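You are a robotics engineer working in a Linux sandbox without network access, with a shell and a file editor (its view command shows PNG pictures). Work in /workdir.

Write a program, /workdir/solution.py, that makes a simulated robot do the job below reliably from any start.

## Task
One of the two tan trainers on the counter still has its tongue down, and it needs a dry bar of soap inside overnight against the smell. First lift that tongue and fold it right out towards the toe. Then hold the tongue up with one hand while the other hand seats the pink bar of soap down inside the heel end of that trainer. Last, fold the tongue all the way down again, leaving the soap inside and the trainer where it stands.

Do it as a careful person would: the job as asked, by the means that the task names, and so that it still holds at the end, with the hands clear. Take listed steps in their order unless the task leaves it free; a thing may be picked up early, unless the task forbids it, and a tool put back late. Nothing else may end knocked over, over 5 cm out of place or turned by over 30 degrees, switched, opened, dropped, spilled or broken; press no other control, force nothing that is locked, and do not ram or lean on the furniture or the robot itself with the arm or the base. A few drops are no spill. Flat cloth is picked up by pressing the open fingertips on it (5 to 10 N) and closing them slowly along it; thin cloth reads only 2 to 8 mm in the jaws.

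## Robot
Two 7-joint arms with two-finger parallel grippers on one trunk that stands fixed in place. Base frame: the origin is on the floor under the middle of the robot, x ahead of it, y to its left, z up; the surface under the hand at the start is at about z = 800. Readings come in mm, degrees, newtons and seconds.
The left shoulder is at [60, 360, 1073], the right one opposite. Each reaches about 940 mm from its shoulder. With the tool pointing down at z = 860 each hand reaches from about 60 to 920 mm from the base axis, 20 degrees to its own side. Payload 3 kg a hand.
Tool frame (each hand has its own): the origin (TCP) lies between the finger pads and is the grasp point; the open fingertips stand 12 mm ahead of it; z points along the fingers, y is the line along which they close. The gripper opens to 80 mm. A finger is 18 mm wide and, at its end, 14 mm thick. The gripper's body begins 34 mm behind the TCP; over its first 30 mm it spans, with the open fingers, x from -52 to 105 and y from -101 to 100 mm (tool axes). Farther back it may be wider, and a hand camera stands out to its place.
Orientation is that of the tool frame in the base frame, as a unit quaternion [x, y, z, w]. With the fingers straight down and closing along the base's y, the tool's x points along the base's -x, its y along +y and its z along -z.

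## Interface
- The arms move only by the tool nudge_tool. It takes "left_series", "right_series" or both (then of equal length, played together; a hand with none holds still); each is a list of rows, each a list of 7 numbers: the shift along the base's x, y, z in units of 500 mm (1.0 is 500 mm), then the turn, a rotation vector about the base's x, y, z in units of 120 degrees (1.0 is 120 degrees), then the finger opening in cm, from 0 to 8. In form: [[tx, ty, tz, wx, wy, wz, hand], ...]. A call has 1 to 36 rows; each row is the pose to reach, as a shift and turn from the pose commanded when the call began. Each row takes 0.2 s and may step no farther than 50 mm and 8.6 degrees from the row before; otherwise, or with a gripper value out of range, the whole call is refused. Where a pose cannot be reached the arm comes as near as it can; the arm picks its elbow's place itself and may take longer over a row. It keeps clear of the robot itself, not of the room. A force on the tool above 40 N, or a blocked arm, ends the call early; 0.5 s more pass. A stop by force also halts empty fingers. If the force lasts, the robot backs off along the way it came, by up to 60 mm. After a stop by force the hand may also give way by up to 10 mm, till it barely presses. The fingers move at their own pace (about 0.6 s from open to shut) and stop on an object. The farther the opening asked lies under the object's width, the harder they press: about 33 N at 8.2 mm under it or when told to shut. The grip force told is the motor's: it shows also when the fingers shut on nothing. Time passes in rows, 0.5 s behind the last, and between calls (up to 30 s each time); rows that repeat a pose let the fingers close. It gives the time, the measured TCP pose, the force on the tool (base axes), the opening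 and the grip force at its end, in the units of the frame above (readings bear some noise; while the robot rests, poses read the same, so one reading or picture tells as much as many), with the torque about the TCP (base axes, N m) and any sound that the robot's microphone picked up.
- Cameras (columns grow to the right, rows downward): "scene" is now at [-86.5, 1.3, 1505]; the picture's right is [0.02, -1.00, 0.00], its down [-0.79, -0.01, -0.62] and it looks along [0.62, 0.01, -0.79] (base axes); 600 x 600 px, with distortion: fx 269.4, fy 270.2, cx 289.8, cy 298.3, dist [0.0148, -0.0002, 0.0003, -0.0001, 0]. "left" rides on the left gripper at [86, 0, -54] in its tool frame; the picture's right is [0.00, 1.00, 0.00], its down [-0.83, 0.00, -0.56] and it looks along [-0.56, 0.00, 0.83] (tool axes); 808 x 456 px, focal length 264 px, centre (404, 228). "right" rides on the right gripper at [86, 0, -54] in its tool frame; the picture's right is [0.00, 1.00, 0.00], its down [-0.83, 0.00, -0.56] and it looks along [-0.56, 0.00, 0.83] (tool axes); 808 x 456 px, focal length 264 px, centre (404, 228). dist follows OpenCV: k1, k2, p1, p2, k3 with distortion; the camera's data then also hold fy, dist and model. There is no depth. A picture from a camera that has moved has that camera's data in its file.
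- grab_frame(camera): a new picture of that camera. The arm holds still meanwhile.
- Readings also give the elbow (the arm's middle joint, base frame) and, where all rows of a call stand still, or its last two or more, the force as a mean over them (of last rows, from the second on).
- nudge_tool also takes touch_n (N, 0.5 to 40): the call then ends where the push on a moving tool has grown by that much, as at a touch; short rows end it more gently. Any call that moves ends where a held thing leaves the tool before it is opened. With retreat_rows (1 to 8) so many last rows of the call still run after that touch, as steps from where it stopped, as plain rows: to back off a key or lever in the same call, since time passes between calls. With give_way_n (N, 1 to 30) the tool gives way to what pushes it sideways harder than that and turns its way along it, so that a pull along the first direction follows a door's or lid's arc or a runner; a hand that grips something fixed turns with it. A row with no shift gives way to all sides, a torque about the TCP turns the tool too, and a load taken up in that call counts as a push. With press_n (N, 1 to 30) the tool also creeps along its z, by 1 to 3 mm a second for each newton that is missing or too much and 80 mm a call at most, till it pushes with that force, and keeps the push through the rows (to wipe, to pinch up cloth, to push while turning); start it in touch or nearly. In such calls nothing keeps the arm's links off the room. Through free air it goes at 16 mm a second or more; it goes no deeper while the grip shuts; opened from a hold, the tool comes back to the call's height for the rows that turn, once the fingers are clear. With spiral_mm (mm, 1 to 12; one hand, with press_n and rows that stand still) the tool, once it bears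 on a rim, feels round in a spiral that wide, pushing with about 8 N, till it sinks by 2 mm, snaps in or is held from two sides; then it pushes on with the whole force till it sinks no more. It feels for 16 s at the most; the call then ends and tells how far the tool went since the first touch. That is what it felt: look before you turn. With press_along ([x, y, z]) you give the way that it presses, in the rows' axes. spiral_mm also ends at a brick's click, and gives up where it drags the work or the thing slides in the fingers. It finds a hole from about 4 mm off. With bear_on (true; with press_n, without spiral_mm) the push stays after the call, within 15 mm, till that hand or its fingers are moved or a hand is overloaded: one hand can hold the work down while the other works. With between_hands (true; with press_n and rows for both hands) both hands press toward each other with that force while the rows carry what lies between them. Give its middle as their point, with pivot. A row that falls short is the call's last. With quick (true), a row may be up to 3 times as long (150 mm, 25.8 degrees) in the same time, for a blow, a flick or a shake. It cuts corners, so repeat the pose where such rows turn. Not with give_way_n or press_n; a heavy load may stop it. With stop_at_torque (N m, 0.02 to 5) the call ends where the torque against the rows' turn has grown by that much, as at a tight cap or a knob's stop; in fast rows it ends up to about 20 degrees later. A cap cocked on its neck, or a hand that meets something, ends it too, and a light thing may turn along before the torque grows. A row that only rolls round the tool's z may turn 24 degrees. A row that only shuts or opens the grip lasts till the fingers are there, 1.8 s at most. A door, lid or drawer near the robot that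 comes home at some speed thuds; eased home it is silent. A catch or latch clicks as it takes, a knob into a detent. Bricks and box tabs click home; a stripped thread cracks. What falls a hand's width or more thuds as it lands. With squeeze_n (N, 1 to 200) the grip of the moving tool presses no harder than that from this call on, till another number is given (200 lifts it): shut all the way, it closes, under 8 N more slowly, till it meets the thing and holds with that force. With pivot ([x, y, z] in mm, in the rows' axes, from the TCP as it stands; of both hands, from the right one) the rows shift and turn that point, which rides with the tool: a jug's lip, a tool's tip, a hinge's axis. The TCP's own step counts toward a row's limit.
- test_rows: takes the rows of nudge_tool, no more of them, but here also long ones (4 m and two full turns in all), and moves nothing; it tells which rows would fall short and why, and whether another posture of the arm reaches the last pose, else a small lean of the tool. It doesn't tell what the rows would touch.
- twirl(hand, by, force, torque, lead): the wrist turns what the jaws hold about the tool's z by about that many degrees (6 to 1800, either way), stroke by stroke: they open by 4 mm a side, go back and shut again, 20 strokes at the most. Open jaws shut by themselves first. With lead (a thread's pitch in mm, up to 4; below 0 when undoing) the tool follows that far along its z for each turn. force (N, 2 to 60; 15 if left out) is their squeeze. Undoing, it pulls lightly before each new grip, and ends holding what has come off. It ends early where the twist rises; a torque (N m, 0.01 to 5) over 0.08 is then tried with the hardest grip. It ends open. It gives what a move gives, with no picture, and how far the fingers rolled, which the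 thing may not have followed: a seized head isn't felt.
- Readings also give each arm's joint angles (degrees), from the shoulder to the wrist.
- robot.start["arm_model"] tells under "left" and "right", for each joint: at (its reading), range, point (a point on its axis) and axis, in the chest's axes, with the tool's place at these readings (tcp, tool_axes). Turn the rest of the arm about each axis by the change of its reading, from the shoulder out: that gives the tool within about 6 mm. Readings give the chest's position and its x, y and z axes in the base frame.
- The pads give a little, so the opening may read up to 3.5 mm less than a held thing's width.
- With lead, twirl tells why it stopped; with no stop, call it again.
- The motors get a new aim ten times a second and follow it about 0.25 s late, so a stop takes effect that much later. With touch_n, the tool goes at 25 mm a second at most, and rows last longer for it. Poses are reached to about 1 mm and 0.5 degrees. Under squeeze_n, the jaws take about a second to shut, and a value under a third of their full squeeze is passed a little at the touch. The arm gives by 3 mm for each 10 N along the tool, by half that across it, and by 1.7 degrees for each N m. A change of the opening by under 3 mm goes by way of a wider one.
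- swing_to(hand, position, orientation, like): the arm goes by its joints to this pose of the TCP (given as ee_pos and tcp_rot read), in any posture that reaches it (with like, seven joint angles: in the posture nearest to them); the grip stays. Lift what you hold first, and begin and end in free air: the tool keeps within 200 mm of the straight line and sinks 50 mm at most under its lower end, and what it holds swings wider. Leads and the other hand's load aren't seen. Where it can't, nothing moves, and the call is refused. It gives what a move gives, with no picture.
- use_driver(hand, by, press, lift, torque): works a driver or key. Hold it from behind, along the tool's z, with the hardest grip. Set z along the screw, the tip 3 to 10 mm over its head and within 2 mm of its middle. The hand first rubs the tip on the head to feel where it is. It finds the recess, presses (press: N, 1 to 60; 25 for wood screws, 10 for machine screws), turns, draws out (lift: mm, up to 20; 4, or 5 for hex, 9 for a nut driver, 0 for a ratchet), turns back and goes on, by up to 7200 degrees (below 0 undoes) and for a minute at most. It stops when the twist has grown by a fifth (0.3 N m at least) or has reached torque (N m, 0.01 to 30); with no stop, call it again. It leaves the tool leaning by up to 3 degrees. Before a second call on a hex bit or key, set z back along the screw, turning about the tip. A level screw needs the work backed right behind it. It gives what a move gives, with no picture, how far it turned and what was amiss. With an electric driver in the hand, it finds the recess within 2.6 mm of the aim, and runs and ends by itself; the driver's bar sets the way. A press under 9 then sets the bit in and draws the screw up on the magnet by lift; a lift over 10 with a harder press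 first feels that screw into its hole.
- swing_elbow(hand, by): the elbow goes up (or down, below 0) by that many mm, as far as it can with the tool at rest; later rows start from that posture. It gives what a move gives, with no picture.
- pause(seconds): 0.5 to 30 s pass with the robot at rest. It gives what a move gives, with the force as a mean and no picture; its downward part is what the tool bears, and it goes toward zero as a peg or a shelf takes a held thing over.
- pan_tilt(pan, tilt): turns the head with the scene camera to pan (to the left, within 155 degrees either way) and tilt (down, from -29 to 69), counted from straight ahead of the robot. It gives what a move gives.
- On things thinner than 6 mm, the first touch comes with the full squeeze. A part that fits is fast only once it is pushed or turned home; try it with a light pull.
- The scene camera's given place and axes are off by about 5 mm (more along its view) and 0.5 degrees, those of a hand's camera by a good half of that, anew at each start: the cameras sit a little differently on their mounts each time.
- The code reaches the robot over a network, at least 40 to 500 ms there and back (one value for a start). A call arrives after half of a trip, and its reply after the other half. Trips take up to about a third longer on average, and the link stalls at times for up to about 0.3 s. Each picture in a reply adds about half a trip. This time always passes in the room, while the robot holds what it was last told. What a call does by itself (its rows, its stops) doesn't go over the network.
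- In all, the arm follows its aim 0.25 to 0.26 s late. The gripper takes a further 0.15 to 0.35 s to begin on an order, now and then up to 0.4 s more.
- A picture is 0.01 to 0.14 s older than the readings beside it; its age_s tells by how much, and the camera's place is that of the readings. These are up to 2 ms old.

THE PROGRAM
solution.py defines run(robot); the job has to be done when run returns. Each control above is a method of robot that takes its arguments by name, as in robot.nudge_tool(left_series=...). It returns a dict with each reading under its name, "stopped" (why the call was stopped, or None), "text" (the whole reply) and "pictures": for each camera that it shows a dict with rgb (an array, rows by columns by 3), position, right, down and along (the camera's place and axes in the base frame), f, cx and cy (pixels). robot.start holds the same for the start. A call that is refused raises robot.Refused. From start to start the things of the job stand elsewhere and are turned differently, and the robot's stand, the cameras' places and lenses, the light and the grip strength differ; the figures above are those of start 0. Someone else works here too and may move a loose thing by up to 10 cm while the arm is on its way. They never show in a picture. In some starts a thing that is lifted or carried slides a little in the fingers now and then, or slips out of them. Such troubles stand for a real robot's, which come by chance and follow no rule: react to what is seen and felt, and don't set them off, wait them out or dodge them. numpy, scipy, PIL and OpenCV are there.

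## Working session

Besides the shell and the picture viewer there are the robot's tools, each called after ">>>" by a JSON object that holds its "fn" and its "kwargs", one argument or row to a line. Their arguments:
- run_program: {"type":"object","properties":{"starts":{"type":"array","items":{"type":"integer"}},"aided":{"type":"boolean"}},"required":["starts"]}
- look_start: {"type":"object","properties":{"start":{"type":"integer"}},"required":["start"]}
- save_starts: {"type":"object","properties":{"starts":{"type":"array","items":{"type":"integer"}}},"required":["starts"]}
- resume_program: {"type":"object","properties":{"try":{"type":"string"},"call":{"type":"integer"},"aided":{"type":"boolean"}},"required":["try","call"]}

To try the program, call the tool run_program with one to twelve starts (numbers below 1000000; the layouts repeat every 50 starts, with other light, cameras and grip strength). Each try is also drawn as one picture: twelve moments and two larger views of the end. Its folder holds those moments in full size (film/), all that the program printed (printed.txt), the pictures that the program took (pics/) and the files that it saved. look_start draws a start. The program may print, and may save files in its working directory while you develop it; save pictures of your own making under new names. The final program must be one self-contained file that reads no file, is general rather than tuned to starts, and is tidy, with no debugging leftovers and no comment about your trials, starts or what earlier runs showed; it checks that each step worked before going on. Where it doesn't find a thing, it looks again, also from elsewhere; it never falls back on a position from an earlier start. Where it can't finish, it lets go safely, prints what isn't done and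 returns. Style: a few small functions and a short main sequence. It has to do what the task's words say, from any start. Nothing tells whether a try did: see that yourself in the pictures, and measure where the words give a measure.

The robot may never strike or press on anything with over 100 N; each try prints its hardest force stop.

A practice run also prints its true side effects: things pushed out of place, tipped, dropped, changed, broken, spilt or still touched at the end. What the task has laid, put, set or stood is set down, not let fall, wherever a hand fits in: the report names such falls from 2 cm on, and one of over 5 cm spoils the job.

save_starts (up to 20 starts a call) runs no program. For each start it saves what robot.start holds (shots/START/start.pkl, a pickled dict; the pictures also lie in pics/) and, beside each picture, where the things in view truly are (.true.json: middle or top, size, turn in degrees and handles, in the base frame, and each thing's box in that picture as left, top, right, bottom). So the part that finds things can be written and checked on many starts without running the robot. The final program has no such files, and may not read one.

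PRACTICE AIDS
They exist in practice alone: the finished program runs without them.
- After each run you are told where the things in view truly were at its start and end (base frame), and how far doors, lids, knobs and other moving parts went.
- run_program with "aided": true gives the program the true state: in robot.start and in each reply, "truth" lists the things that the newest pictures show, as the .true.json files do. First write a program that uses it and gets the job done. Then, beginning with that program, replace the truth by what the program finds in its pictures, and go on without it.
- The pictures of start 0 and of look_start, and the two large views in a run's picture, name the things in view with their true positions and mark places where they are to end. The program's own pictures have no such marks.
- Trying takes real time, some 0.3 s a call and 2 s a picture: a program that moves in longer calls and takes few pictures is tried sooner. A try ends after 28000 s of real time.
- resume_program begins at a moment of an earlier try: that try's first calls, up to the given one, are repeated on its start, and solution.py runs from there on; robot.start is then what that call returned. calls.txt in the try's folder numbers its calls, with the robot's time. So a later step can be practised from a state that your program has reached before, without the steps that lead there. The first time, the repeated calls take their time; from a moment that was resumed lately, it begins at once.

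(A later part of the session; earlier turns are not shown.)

>>> {"fn": "run_program", "kwargs": {
  "starts": [54,55,56,57,59,61,62,63,64,65],
  "aided": true
}}

```text
start 54: the program ran to its end; ended at 249 s after 155 calls; force stops 0; side effects: none; picture: runs/044_start54/film.png
truly, at the start (base frame, mm): right shoe tongue middle [602.0, 114.0, 904.0], turned to -0.0 degrees (shut 0.0, open 160.0); bar of soap middle [334.0, -31.0, 815.0], turned -32.0 degrees; inside of the right trainer top [595.0, 111.0, 836.0], turned 8.0 degrees; tile cleaner bottle trigger middle [797.0, -256.0, 1025.0], turned to -0.0 degrees (shut 0.0, open 20.0); shoelace middle [533.0, -141.0, 802.0]; dial middle [670.0, -300.0, 848.0], turned to 0.0 degrees (shut 0.0, open 355.0); toothbrush middle [638.0, 388.0, 863.0], turned 51.0 degrees; sponge middle [700.0, -215.0, 816.0]; left shoe tongue middle [736.0, 264.0, 892.0], turned to 159.7 degrees (shut 0.0, open 160.0); tile cleaner bottle middle [810.0, -290.0, 935.0], turned -70.0 degrees; spray switch middle [749.0, 687.0, 1125.0], turned to -0.0 degrees (shut 0.0, open 22.0); kitchen timer middle [670.0, -300.0, 817.0], turned -100.0 degrees; bottle cap middle [854.0, 176.0, 1028.0], turned -140.0 degrees; shoelace middle [532.0, -286.0, 802.0]; left tan trainer middle [611.0, 242.0, 861.0], turned 10.0 degrees; clear plastic box middle [647.0, 386.0, 830.0], turned -78.0 degrees
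truly, at the end (base frame, mm): right shoe tongue middle [600.0, 116.0, 904.0], turned to -0.0 degrees (shut 0.0, open 160.0); bar of soap middle [516.0, 101.0, 851.0], turned 3.0 degrees; inside of the right trainer top [593.0, 113.0, 836.0], turned 9.0 degrees; dryer door middle [546.0, -556.0, 1022.0], turned to 0.0 degrees (shut 0.0, open 115.0); toothbrush middle [638.0, 388.0, 863.0], turned 51.0 degrees; clear plastic box middle [647.0, 386.0, 830.0], turned -78.0 degrees; left tan trainer middle [611.0, 242.0, 861.0], turned 10.0 degrees; shoelace middle [532.0, -286.0, 802.0]; clear lid middle [646.0, 391.0, 802.0], turned -78.0 degrees; dryer heat knob middle [546.0, -625.0, 836.0], turned to 0.0 degrees (shut 0.0, open 90.0)
truly, parts that move: right shoe tongue turns from 0 (shut) to 160 (open) degrees: -0 at the start, -0 to 159.9 on the way, -0 at the end; tile cleaner bottle trigger turns from 0 (shut) to 20 (open) degrees: -0 at the start, -0 to -0 on the way, -0 at the end; dial turns from 0 (shut) to 355 (open) degrees: 0 at the start, 0 to 0 on the way, 0 at the end; left shoe tongue turns from 0 (shut) to 160 (open) degrees: 159.7 at the start, 159.7 to 159.7 on the way, 159.7 at the end; spray switch turns from 0 (shut) to 22 (open) degrees: -0 at the start, -0 to -0 on the way, -0 at the end; dryer door turns from 0 (shut) to 115 (open) degrees: 0 at the start, 0 to 0 on the way, 0 at the end; dryer heat knob turns from 0 (shut) to 90 (open) degrees: 0 at the start, 0 to 0 on the way, 0 at the end
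Done: the soap lies in the heel and the tongue is down.

start 55: the program ran to its end; ended at 242 s after 155 calls; force stops 0; side effects: none; picture: runs/044_start55/film.png
truly, at the start (base frame, mm): right shoe tongue middle [652.0, 14.0, 904.0], turned to -0.0 degrees (shut 0.0, open 160.0); bar of soap middle [377.0, -180.0, 815.0], turned -62.0 degrees; inside of the right trainer top [645.0, 11.0, 836.0], turned 8.0 degrees; toothbrush middle [688.0, 288.0, 863.0], turned 51.0 degrees; left shoe tongue middle [786.0, 164.0, 892.0], turned to 159.7 degrees (shut 0.0, open 160.0); shoelace middle [583.0, -241.0, 802.0]; bottle cap middle [904.0, 76.0, 1028.0], turned -140.0 degrees; clear plastic box middle [697.0, 286.0, 830.0], turned -78.0 degrees; left tan trainer middle [661.0, 142.0, 861.0], turned 10.0 degrees; spray switch middle [799.0, 587.0, 1125.0], turned to -0.0 degrees (shut 0.0, open 22.0); bottle cap middle [992.0, 117.0, 1118.0], turned -125.0 degrees; shoelace middle [582.0, -386.0, 802.0]; spray head middle [819.0, 583.0, 1105.0], turned to 0.0 degrees (shut -25.0, open 30.0); clear lid middle [696.0, 291.0, 802.0], turned -78.0 degrees; tile cleaner bottle trigger middle [847.0, -356.0, 1025.0], turned to -0.0 degrees (shut 0.0, open 20.0); right tan trainer middle [644.0, 13.0, 861.0], turned 8.0 degrees
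truly, at the end (base frame, mm): right shoe tongue middle [651.0, 14.0, 904.0], turned to -0.0 degrees (shut 0.0, open 160.0); bar of soap middle [571.0, -1.0, 851.0], turned 2.0 degrees; inside of the right trainer top [644.0, 10.0, 836.0], turned 9.0 degrees; dryer door middle [595.0, -656.0, 1022.0], turned to 0.0 degrees (shut 0.0, open 115.0); shoelace middle [582.0, -386.0, 802.0]; dark grey rag middle [539.0, 665.0, 807.0]; toothbrush middle [688.0, 288.0, 863.0], turned 51.0 degrees
truly, parts that move: right shoe tongue turns from 0 (shut) to 160 (open) degrees: -0 at the start, -0 to 159.6 on the way, -0 at the end; left shoe tongue turns from 0 (shut) to 160 (open) degrees: 159.7 at the start, 159.7 to 159.7 on the way, 159.7 at the end; spray switch turns from 0 (shut) to 22 (open) degrees: -0 at the start, -0 to -0 on the way, -0 at the end; spray head turns from -25 (shut) to 30 (open) degrees: 0 at the start, 0 to 0 on the way, 0 at the end; tile cleaner bottle trigger turns from 0 (shut) to 20 (open) degrees: -0 at the start, -0 to -0 on the way, -0 at the end; dial turns from 0 (shut) to 355 (open) degrees: 0 at the start, 0 to 0 on the way, 0 at the end; dryer door turns from 0 (shut) to 115 (open) degrees: 0 at the start, 0 to 0 on the way, 0 at the end
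Done: the soap lies in the heel and the tongue is down.

start 56: the program ran to its end; ended at 239 s after 157 calls; force stops 0; side effects: none; picture: runs/044_start56/film.png
truly, at the start (base frame, mm): right shoe tongue middle [702.0, 64.0, 904.0], turned to -0.0 degrees (shut 0.0, open 160.0); bar of soap middle [527.0, -132.0, 815.0], turned 14.0 degrees; inside of the right trainer top [695.0, 61.0, 836.0], turned 8.0 degrees; toothbrush middle [738.0, 338.0, 863.0], turned 51.0 degrees; left tan trainer middle [711.0, 192.0, 861.0], turned 10.0 degrees; clear plastic box middle [747.0, 336.0, 830.0], turned -78.0 degrees; tile cleaner bottle trigger middle [897.0, -306.0, 1025.0], turned to -0.0 degrees (shut 0.0, open 20.0); clear lid middle [746.0, 341.0, 802.0], turned -78.0 degrees; left shoe tongue middle [836.0, 214.0, 892.0], turned to 159.7 degrees (shut 0.0, open 160.0); shoelace middle [633.0, -191.0, 802.0]; right tan trainer middle [694.0, 63.0, 861.0], turned 8.0 degrees; dial middle [770.0, -350.0, 848.0], turned to 0.0 degrees (shut 0.0, open 355.0); shoelace middle [632.0, -336.0, 802.0]; spray head middle [869.0, 633.0, 1105.0], turned to 0.0 degrees (shut -25.0, open 30.0)
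truly, at the end (base frame, mm): right shoe tongue middle [702.0, 64.0, 904.0], turned to -0.0 degrees (shut 0.0, open 160.0); bar of soap middle [620.0, 49.0, 851.0], turned -1.0 degrees; inside of the right trainer top [695.0, 60.0, 836.0], turned 8.0 degrees; dryer door middle [646.0, -606.0, 1022.0], turned to 0.0 degrees (shut 0.0, open 115.0)
truly, parts that move: right shoe tongue turns from 0 (shut) to 160 (open) degrees: -0 at the start, -0 to 157.5 on the way, -0 at the end; tile cleaner bottle trigger turns from 0 (shut) to 20 (open) degrees: -0 at the start, -0 to -0 on the way, -0 at the end; left shoe tongue turns from 0 (shut) to 160 (open) degrees: 159.7 at the start, 159.7 to 159.7 on the way, 159.7 at the end; dial turns from 0 (shut) to 355 (open) degrees: 0 at the start, 0 to 0 on the way, 0 at the end; spray head turns from -25 (shut) to 30 (open) degrees: 0 at the start, 0 to 0 on the way, 0 at the end; dryer door turns from 0 (shut) to 115 (open) degrees: 0 at the start, 0 to 0 on the way, 0 at the end
Done: the soap lies in the heel and the tongue is down.

start 57: the program ran to its end; ended at 241 s after 157 calls; force stops 0; side effects: none; picture: runs/044_start57/film.png
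truly, at the start (base frame, mm): right shoe tongue middle [702.0, 64.0, 904.0], turned to -0.0 degrees (shut 0.0, open 160.0); bar of soap middle [487.0, -114.0, 815.0], turned 156.0 degrees; inside of the right trainer top [695.0, 61.0, 836.0], turned 8.0 degrees; tile cleaner bottle trigger middle [897.0, -306.0, 1025.0], turned to -0.0 degrees (shut 0.0, open 20.0); left tan trainer middle [711.0, 192.0, 861.0], turned 10.0 degrees; shoelace middle [633.0, -191.0, 802.0]; toothbrush middle [738.0, 338.0, 863.0], turned 51.0 degrees; right tan trainer middle [694.0, 63.0, 861.0], turned 8.0 degrees; dial middle [770.0, -350.0, 848.0], turned to 0.0 degrees (shut 0.0, open 355.0); left shoe tongue middle [836.0, 214.0, 892.0], turned to 159.7 degrees (shut 0.0, open 160.0); sponge middle [800.0, -265.0, 816.0]; shoelace middle [632.0, -336.0, 802.0]; clear plastic box middle [747.0, 336.0, 830.0], turned -78.0 degrees; kitchen timer middle [770.0, -350.0, 817.0], turned -100.0 degrees; tile cleaner bottle middle [910.0, -340.0, 935.0], turned -70.0 degrees; clear lid middle [746.0, 341.0, 802.0], turned -78.0 degrees
truly, at the end (base frame, mm): right shoe tongue middle [702.0, 63.0, 904.0], turned to -0.0 degrees (shut 0.0, open 160.0); bar of soap middle [614.0, 44.0, 851.0], turned -179.0 degrees; inside of the right trainer top [696.0, 60.0, 836.0], turned 9.0 degrees; dryer door middle [646.0, -606.0, 1022.0], turned to 0.0 degrees (shut 0.0, open 115.0)
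truly, parts that move: right shoe tongue turns from 0 (shut) to 160 (open) degrees: -0 at the start, -0 to 158.6 on the way, -0 at the end; tile cleaner bottle trigger turns from 0 (shut) to 20 (open) degrees: -0 at the start, -0 to -0 on the way, -0 at the end; dial turns from 0 (shut) to 355 (open) degrees: 0 at the start, 0 to 0 on the way, 0 at the end; left shoe tongue turns from 0 (shut) to 160 (open) degrees: 159.7 at the start, 159.7 to 159.7 on the way, 159.7 at the end; dryer door turns from 0 (shut) to 115 (open) degrees: 0 at the start, 0 to 0 on the way, 0 at the end
Done: the soap lies in the heel and the tongue is down.

start 59: the program ran to its end; ended at 238 s after 155 calls; force stops 0; side effects: none; picture: runs/044_start59/film.png
truly, at the start (base frame, mm): right shoe tongue middle [652.0, 64.0, 904.0], turned to -0.0 degrees (shut 0.0, open 160.0); bar of soap middle [418.0, -96.0, 815.0], turned -136.0 degrees; inside of the right trainer top [645.0, 61.0, 836.0], turned 8.0 degrees; left shoe tongue middle [786.0, 214.0, 892.0], turned to 159.7 degrees (shut 0.0, open 160.0); toothbrush middle [688.0, 338.0, 863.0], turned 51.0 degrees; bottle cap middle [904.0, 126.0, 1028.0], turned -140.0 degrees; left tan trainer middle [661.0, 192.0, 861.0], turned 10.0 degrees; clear plastic box middle [697.0, 336.0, 830.0], turned -78.0 degrees; tile cleaner bottle trigger middle [847.0, -306.0, 1025.0], turned to -0.0 degrees (shut 0.0, open 20.0); bottle cap middle [992.0, 167.0, 1118.0], turned -125.0 degrees; clear lid middle [696.0, 341.0, 802.0], turned -78.0 degrees; right tan trainer middle [644.0, 63.0, 861.0], turned 8.0 degrees; shoelace middle [583.0, -191.0, 802.0]; shoe soap bottle middle [904.0, 126.0, 916.0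], turned -140.0 degrees; spray head middle [819.0, 633.0, 1105.0], turned to 0.0 degrees (shut -25.0, open 30.0); dial middle [720.0, -350.0, 848.0], turned to 0.0 degrees (shut 0.0, open 355.0)
truly, at the end (base frame, mm): right shoe tongue middle [652.0, 64.0, 904.0], turned to -0.0 degrees (shut 0.0, open 160.0); bar of soap middle [564.0, 44.0, 851.0], turned 180.0 degrees; inside of the right trainer top [645.0, 60.0, 836.0], turned 9.0 degrees; dryer door middle [596.0, -606.0, 1022.0], turned to 0.0 degrees (shut 0.0, open 115.0); toothbrush middle [688.0, 338.0, 863.0], turned 51.0 degrees; shoelace middle [582.0, -336.0, 802.0]
truly, parts that move: right shoe tongue turns from 0 (shut) to 160 (open) degrees: -0 at the start, -0 to 159.1 on the way, -0 at the end; left shoe tongue turns from 0 (shut) to 160 (open) degrees: 159.7 at the start, 159.7 to 159.7 on the way, 159.7 at the end; tile cleaner bottle trigger turns from 0 (shut) to 20 (open) degrees: -0 at the start, -0 to -0 on the way, -0 at the end; spray head turns from -25 (shut) to 30 (open) degrees: 0 at the start, 0 to 0 on the way, 0 at the end; dial turns from 0 (shut) to 355 (open) degrees: 0 at the start, 0 to 0 on the way, 0 at the end; dryer door turns from 0 (shut) to 115 (open) degrees: 0 at the start, 0 to 0 on the way, 0 at the end
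Done: the soap lies in the heel and the tongue is down.

start 61: the program ran to its end; ended at 297 s after 155 calls; force stops 0; side effects: none; picture: runs/044_start61/film.png
truly, at the start (base frame, mm): right shoe tongue middle [652.0, 64.0, 904.0], turned to -0.0 degrees (shut 0.0, open 160.0); bar of soap middle [377.0, -123.0, 815.0], turned -45.0 degrees; inside of the right trainer top [645.0, 61.0, 836.0], turned 8.0 degrees; tile cleaner bottle trigger middle [847.0, -306.0, 1025.0], turned to -0.0 degrees (shut 0.0, open 20.0); shoelace middle [583.0, -191.0, 802.0]; left tan trainer middle [661.0, 192.0, 861.0], turned 10.0 degrees; toothbrush middle [688.0, 338.0, 863.0], turned 51.0 degrees; dial middle [720.0, -350.0, 848.0], turned to 0.0 degrees (shut 0.0, open 355.0); shoelace middle [582.0, -336.0, 802.0]; sponge middle [750.0, -265.0, 816.0]; right tan trainer middle [644.0, 63.0, 861.0], turned 8.0 degrees; clear plastic box middle [697.0, 336.0, 830.0], turned -78.0 degrees; kitchen timer middle [720.0, -350.0, 817.0], turned -100.0 degrees; left shoe tongue middle [786.0, 214.0, 892.0], turned to 159.7 degrees (shut 0.0, open 160.0); clear lid middle [696.0, 341.0, 802.0], turned -78.0 degrees; tile cleaner bottle middle [860.0, -340.0, 935.0], turned -70.0 degrees
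truly, at the end (base frame, mm): right shoe tongue middle [653.0, 64.0, 904.0], turned to -0.0 degrees (shut 0.0, open 160.0); bar of soap middle [572.0, 50.0, 850.0], turned 1.0 degrees; inside of the right trainer top [646.0, 60.0, 836.0], turned 8.0 degrees; dryer door middle [596.0, -606.0, 1022.0], turned to 0.0 degrees (shut 0.0, open 115.0); toothbrush middle [688.0, 338.0, 863.0], turned 51.0 degrees; shoelace middle [582.0, -336.0, 802.0]
truly, parts that move: right shoe tongue turns from 0 (shut) to 160 (open) degrees: -0 at the start, -0 to 159.4 on the way, -0 at the end; tile cleaner bottle trigger turns from 0 (shut) to 20 (open) degrees: -0 at the start, -0 to -0 on the way, -0 at the end; dial turns from 0 (shut) to 355 (open) degrees: 0 at the start, 0 to 0 on the way, 0 at the end; left shoe tongue turns from 0 (shut) to 160 (open) degrees: 159.7 at the start, 159.7 to 159.7 on the way, 159.7 at the end; dryer door turns from 0 (shut) to 115 (open) degrees: 0 at the start, 0 to 0 on the way, 0 at the end
Done: the soap lies in the heel and the tongue is down.

start 62: the program ran to its end; ended at 281 s after 157 calls; force stops 0; side effects: none; picture: runs/044_start62/film.png
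truly, at the start (base frame, mm): right shoe tongue middle [702.0, 114.0, 904.0], turned to -0.0 degrees (shut 0.0, open 160.0); bar of soap middle [420.0, -29.0, 815.0], turned -147.0 degrees; inside of the right trainer top [695.0, 111.0, 836.0], turned 8.0 degrees; tile cleaner bottle trigger middle [897.0, -256.0, 1025.0], turned to -0.0 degrees (shut 0.0, open 20.0); toothbrush middle [738.0, 388.0, 863.0], turned 51.0 degrees; dial middle [770.0, -300.0, 848.0], turned to 0.0 degrees (shut 0.0, open 355.0); shoelace middle [633.0, -141.0, 802.0]; left tan trainer middle [711.0, 242.0, 861.0], turned 10.0 degrees; shoelace middle [632.0, -286.0, 802.0]; left shoe tongue middle [836.0, 264.0, 892.0], turned to 159.7 degrees (shut 0.0, open 160.0); clear plastic box middle [747.0, 386.0, 830.0], turned -78.0 degrees; dryer door middle [646.0, -556.0, 1022.0], turned to 0.0 degrees (shut 0.0, open 115.0); sponge middle [800.0, -215.0, 816.0]; kitchen timer middle [770.0, -300.0, 817.0], turned -100.0 degrees; tile cleaner bottle middle [910.0, -290.0, 935.0], turned -70.0 degrees; spray switch middle [849.0, 687.0, 1125.0], turned to -0.0 degrees (shut 0.0, open 22.0)
truly, at the end (base frame, mm): right shoe tongue middle [701.0, 114.0, 904.0], turned to -0.0 degrees (shut 0.0, open 160.0); bar of soap middle [621.0, 95.0, 851.0], turned -179.0 degrees; inside of the right trainer top [694.0, 110.0, 836.0], turned 9.0 degrees; dryer door middle [646.0, -556.0, 1022.0], turned to 0.0 degrees (shut 0.0, open 115.0)
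truly, parts that move: right shoe tongue turns from 0 (shut) to 160 (open) degrees: -0 at the start, -0 to 160 on the way, -0 at the end; tile cleaner bottle trigger turns from 0 (shut) to 20 (open) degrees: -0 at the start, -0 to -0 on the way, -0 at the end; dial turns from 0 (shut) to 355 (open) degrees: 0 at the start, 0 to 0 on the way, 0 at the end; left shoe tongue turns from 0 (shut) to 160 (open) degrees: 159.7 at the start, 159.7 to 159.7 on the way, 159.7 at the end; dryer door turns from 0 (shut) to 115 (open) degrees: 0 at the start, 0 to 0 on the way, 0 at the end; spray switch turns from 0 (shut) to 22 (open) degrees: -0 at the start, -0 to -0 on the way, -0 at the end
Done: the soap lies in the heel and the tongue is down.

start 63: the program ran to its end; ended at 277 s after 179 calls; force stops 0; side effects: none; picture: runs/044_start63/film.png
truly, at the start (base frame, mm): right shoe tongue middle [652.0, 64.0, 904.0], turned to -0.0 degrees (shut 0.0, open 160.0); bar of soap middle [427.0, -161.0, 815.0], turned -49.0 degrees; inside of the right trainer top [645.0, 61.0, 836.0], turned 8.0 degrees; tile cleaner bottle trigger middle [847.0, -306.0, 1025.0], turned to -0.0 degrees (shut 0.0, open 20.0); toothbrush middle [688.0, 338.0, 863.0], turned 51.0 degrees; left tan trainer middle [661.0, 192.0, 861.0], turned 10.0 degrees; left shoe tongue middle [786.0, 214.0, 892.0], turned to 159.7 degrees (shut 0.0, open 160.0); clear plastic box middle [697.0, 336.0, 830.0], turned -78.0 degrees; right tan trainer middle [644.0, 63.0, 861.0], turned 8.0 degrees; clear lid middle [696.0, 341.0, 802.0], turned -78.0 degrees; bottle cap middle [904.0, 126.0, 1028.0], turned -140.0 degrees; dial middle [720.0, -350.0, 848.0], turned to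 0.0 degrees (shut 0.0, open 355.0); tile cleaner bottle middle [860.0, -340.0, 935.0], turned -70.0 degrees; sponge middle [750.0, -265.0, 816.0]; shoelace middle [583.0, -191.0, 802.0]; shoe soap bottle middle [904.0, 126.0, 916.0], turned -140.0 degrees
truly, at the end (base frame, mm): right shoe tongue middle [652.0, 65.0, 904.0], turned to -0.0 degrees (shut 0.0, open 160.0); bar of soap middle [571.0, 52.0, 851.0], turned -1.0 degrees; inside of the right trainer top [645.0, 61.0, 836.0], turned 8.0 degrees; dryer door middle [596.0, -606.0, 1022.0], turned to 0.0 degrees (shut 0.0, open 115.0); toothbrush middle [688.0, 338.0, 863.0], turned 51.0 degrees; shoelace middle [582.0, -336.0, 802.0]
truly, parts that move: right shoe tongue turns from 0 (shut) to 160 (open) degrees: -0 at the start, -0 to 159.3 on the way, -0 at the end; tile cleaner bottle trigger turns from 0 (shut) to 20 (open) degrees: -0 at the start, -0 to -0 on the way, -0 at the end; left shoe tongue turns from 0 (shut) to 160 (open) degrees: 159.7 at the start, 159.7 to 159.7 on the way, 159.7 at the end; dial turns from 0 (shut) to 355 (open) degrees: 0 at the start, 0 to 0 on the way, 0 at the end; dryer door turns from 0 (shut) to 115 (open) degrees: 0 at the start, 0 to 0 on the way, 0 at the end
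Looking at the soap again: stopped in row 7 (left hand): the held thing left the tool; the commanded pose is now the measured one.
Done: the soap lies in the heel and the tongue is down.

start 64: the program ran to its end; ended at 426 s after 245 calls; force stops 0; side effects: none; picture: runs/044_start64/film.png
truly, at the start (base frame, mm): right shoe tongue middle [702.0, 64.0, 904.0], turned to -0.0 degrees (shut 0.0, open 160.0); bar of soap middle [444.0, -172.0, 815.0], turned 135.0 degrees; inside of the right trainer top [695.0, 61.0, 836.0], turned 8.0 degrees; tile cleaner bottle trigger middle [897.0, -306.0, 1025.0], turned to -0.0 degrees (shut 0.0, open 20.0); toothbrush middle [738.0, 338.0, 863.0], turned 51.0 degrees; left tan trainer middle [711.0, 192.0, 861.0], turned 10.0 degrees; left shoe tongue middle [836.0, 214.0, 892.0], turned to 159.7 degrees (shut 0.0, open 160.0); clear plastic box middle [747.0, 336.0, 830.0], turned -78.0 degrees; dial middle [770.0, -350.0, 848.0], turned to 0.0 degrees (shut 0.0, open 355.0); shoelace middle [633.0, -191.0, 802.0]; shoelace middle [632.0, -336.0, 802.0]; dryer door middle [646.0, -606.0, 1022.0], turned to 0.0 degrees (shut 0.0, open 115.0); right tan trainer middle [694.0, 63.0, 861.0], turned 8.0 degrees; clear lid middle [746.0, 341.0, 802.0], turned -78.0 degrees; kitchen timer middle [770.0, -350.0, 817.0], turned -100.0 degrees; sponge middle [800.0, -265.0, 816.0]
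truly, at the end (base frame, mm): right shoe tongue middle [697.0, 67.0, 904.0], turned to -0.0 degrees (shut 0.0, open 160.0); bar of soap middle [613.0, 52.0, 851.0], turned -162.0 degrees; inside of the right trainer top [691.0, 63.0, 836.0], turned 9.0 degrees; dryer door middle [646.0, -606.0, 1022.0], turned to 0.0 degrees (shut 0.0, open 115.0)
truly, parts that move: right shoe tongue turns from 0 (shut) to 160 (open) degrees: -0 at the start, -0 to 158.2 on the way, -0 at the end; tile cleaner bottle trigger turns from 0 (shut) to 20 (open) degrees: -0 at the start, -0 to -0 on the way, -0 at the end; left shoe tongue turns from 0 (shut) to 160 (open) degrees: 159.7 at the start, 159.7 to 159.7 on the way, 159.7 at the end; dial turns from 0 (shut) to 355 (open) degrees: 0 at the start, 0 to 0 on the way, 0 at the end; dryer door turns from 0 (shut) to 115 (open) degrees: 0 at the start, 0 to 0 on the way, 0 at the end
Looking at the soap again: the right hand has lost its grip.
Done: the soap lies in the heel and the tongue is down.

start 65: the program ran to its end; ended at 292 s after 157 calls; force stops 0; side effects: none; picture: runs/044_start65/film.png
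truly, at the start (base frame, mm): right shoe tongue middle [652.0, 64.0, 904.0], turned to -0.0 degrees (shut 0.0, open 160.0); bar of soap middle [392.0, -96.0, 815.0], turned -125.0 degrees; inside of the right trainer top [645.0, 61.0, 836.0], turned 8.0 degrees; left shoe tongue middle [786.0, 214.0, 892.0], turned to 159.7 degrees (shut 0.0, open 160.0); bottle cap middle [904.0, 126.0, 1028.0], turned -140.0 degrees; toothbrush middle [688.0, 338.0, 863.0], turned 51.0 degrees; tile cleaner bottle trigger middle [847.0, -306.0, 1025.0], turned to -0.0 degrees (shut 0.0, open 20.0); left tan trainer middle [661.0, 192.0, 861.0], turned 10.0 degrees; bottle cap middle [992.0, 167.0, 1118.0], turned -125.0 degrees; clear plastic box middle [697.0, 336.0, 830.0], turned -78.0 degrees; clear lid middle [696.0, 341.0, 802.0], turned -78.0 degrees; right tan trainer middle [644.0, 63.0, 861.0], turned 8.0 degrees; shoe soap bottle middle [904.0, 126.0, 916.0], turned -140.0 degrees; spray head middle [819.0, 633.0, 1105.0], turned to 0.0 degrees (shut -25.0, open 30.0); shoelace middle [583.0, -191.0, 802.0]; dial middle [720.0, -350.0, 848.0], turned to 0.0 degrees (shut 0.0, open 355.0)
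truly, at the end (base frame, mm): right shoe tongue middle [649.0, 62.0, 904.0], turned to -0.0 degrees (shut 0.0, open 160.0); bar of soap middle [564.0, 46.0, 851.0], turned 179.0 degrees; inside of the right trainer top [643.0, 59.0, 836.0], turned 8.0 degrees; dryer door middle [596.0, -606.0, 1022.0], turned to 0.0 degrees (shut 0.0, open 115.0); toothbrush middle [688.0, 338.0, 863.0], turned 51.0 degrees; shoelace middle [582.0, -336.0, 802.0]
truly, parts that move: right shoe tongue turns from 0 (shut) to 160 (open) degrees: -0 at the start, -0 to 160 on the way, -0 at the end; left shoe tongue turns from 0 (shut) to 160 (open) degrees: 159.7 at the start, 159.7 to 159.7 on the way, 159.7 at the end; tile cleaner bottle trigger turns from 0 (shut) to 20 (open) degrees: -0 at the start, -0 to -0 on the way, -0 at the end; spray head turns from -25 (shut) to 30 (open) degrees: 0 at the start, 0 to 0 on the way, 0 at the end; dial turns from 0 (shut) to 355 (open) degrees: 0 at the start, 0 to 0 on the way, 0 at the end; dryer door turns from 0 (shut) to 115 (open) degrees: 0 at the start, 0 to 0 on the way, 0 at the end
Done: the soap lies in the heel and the tongue is down.
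```

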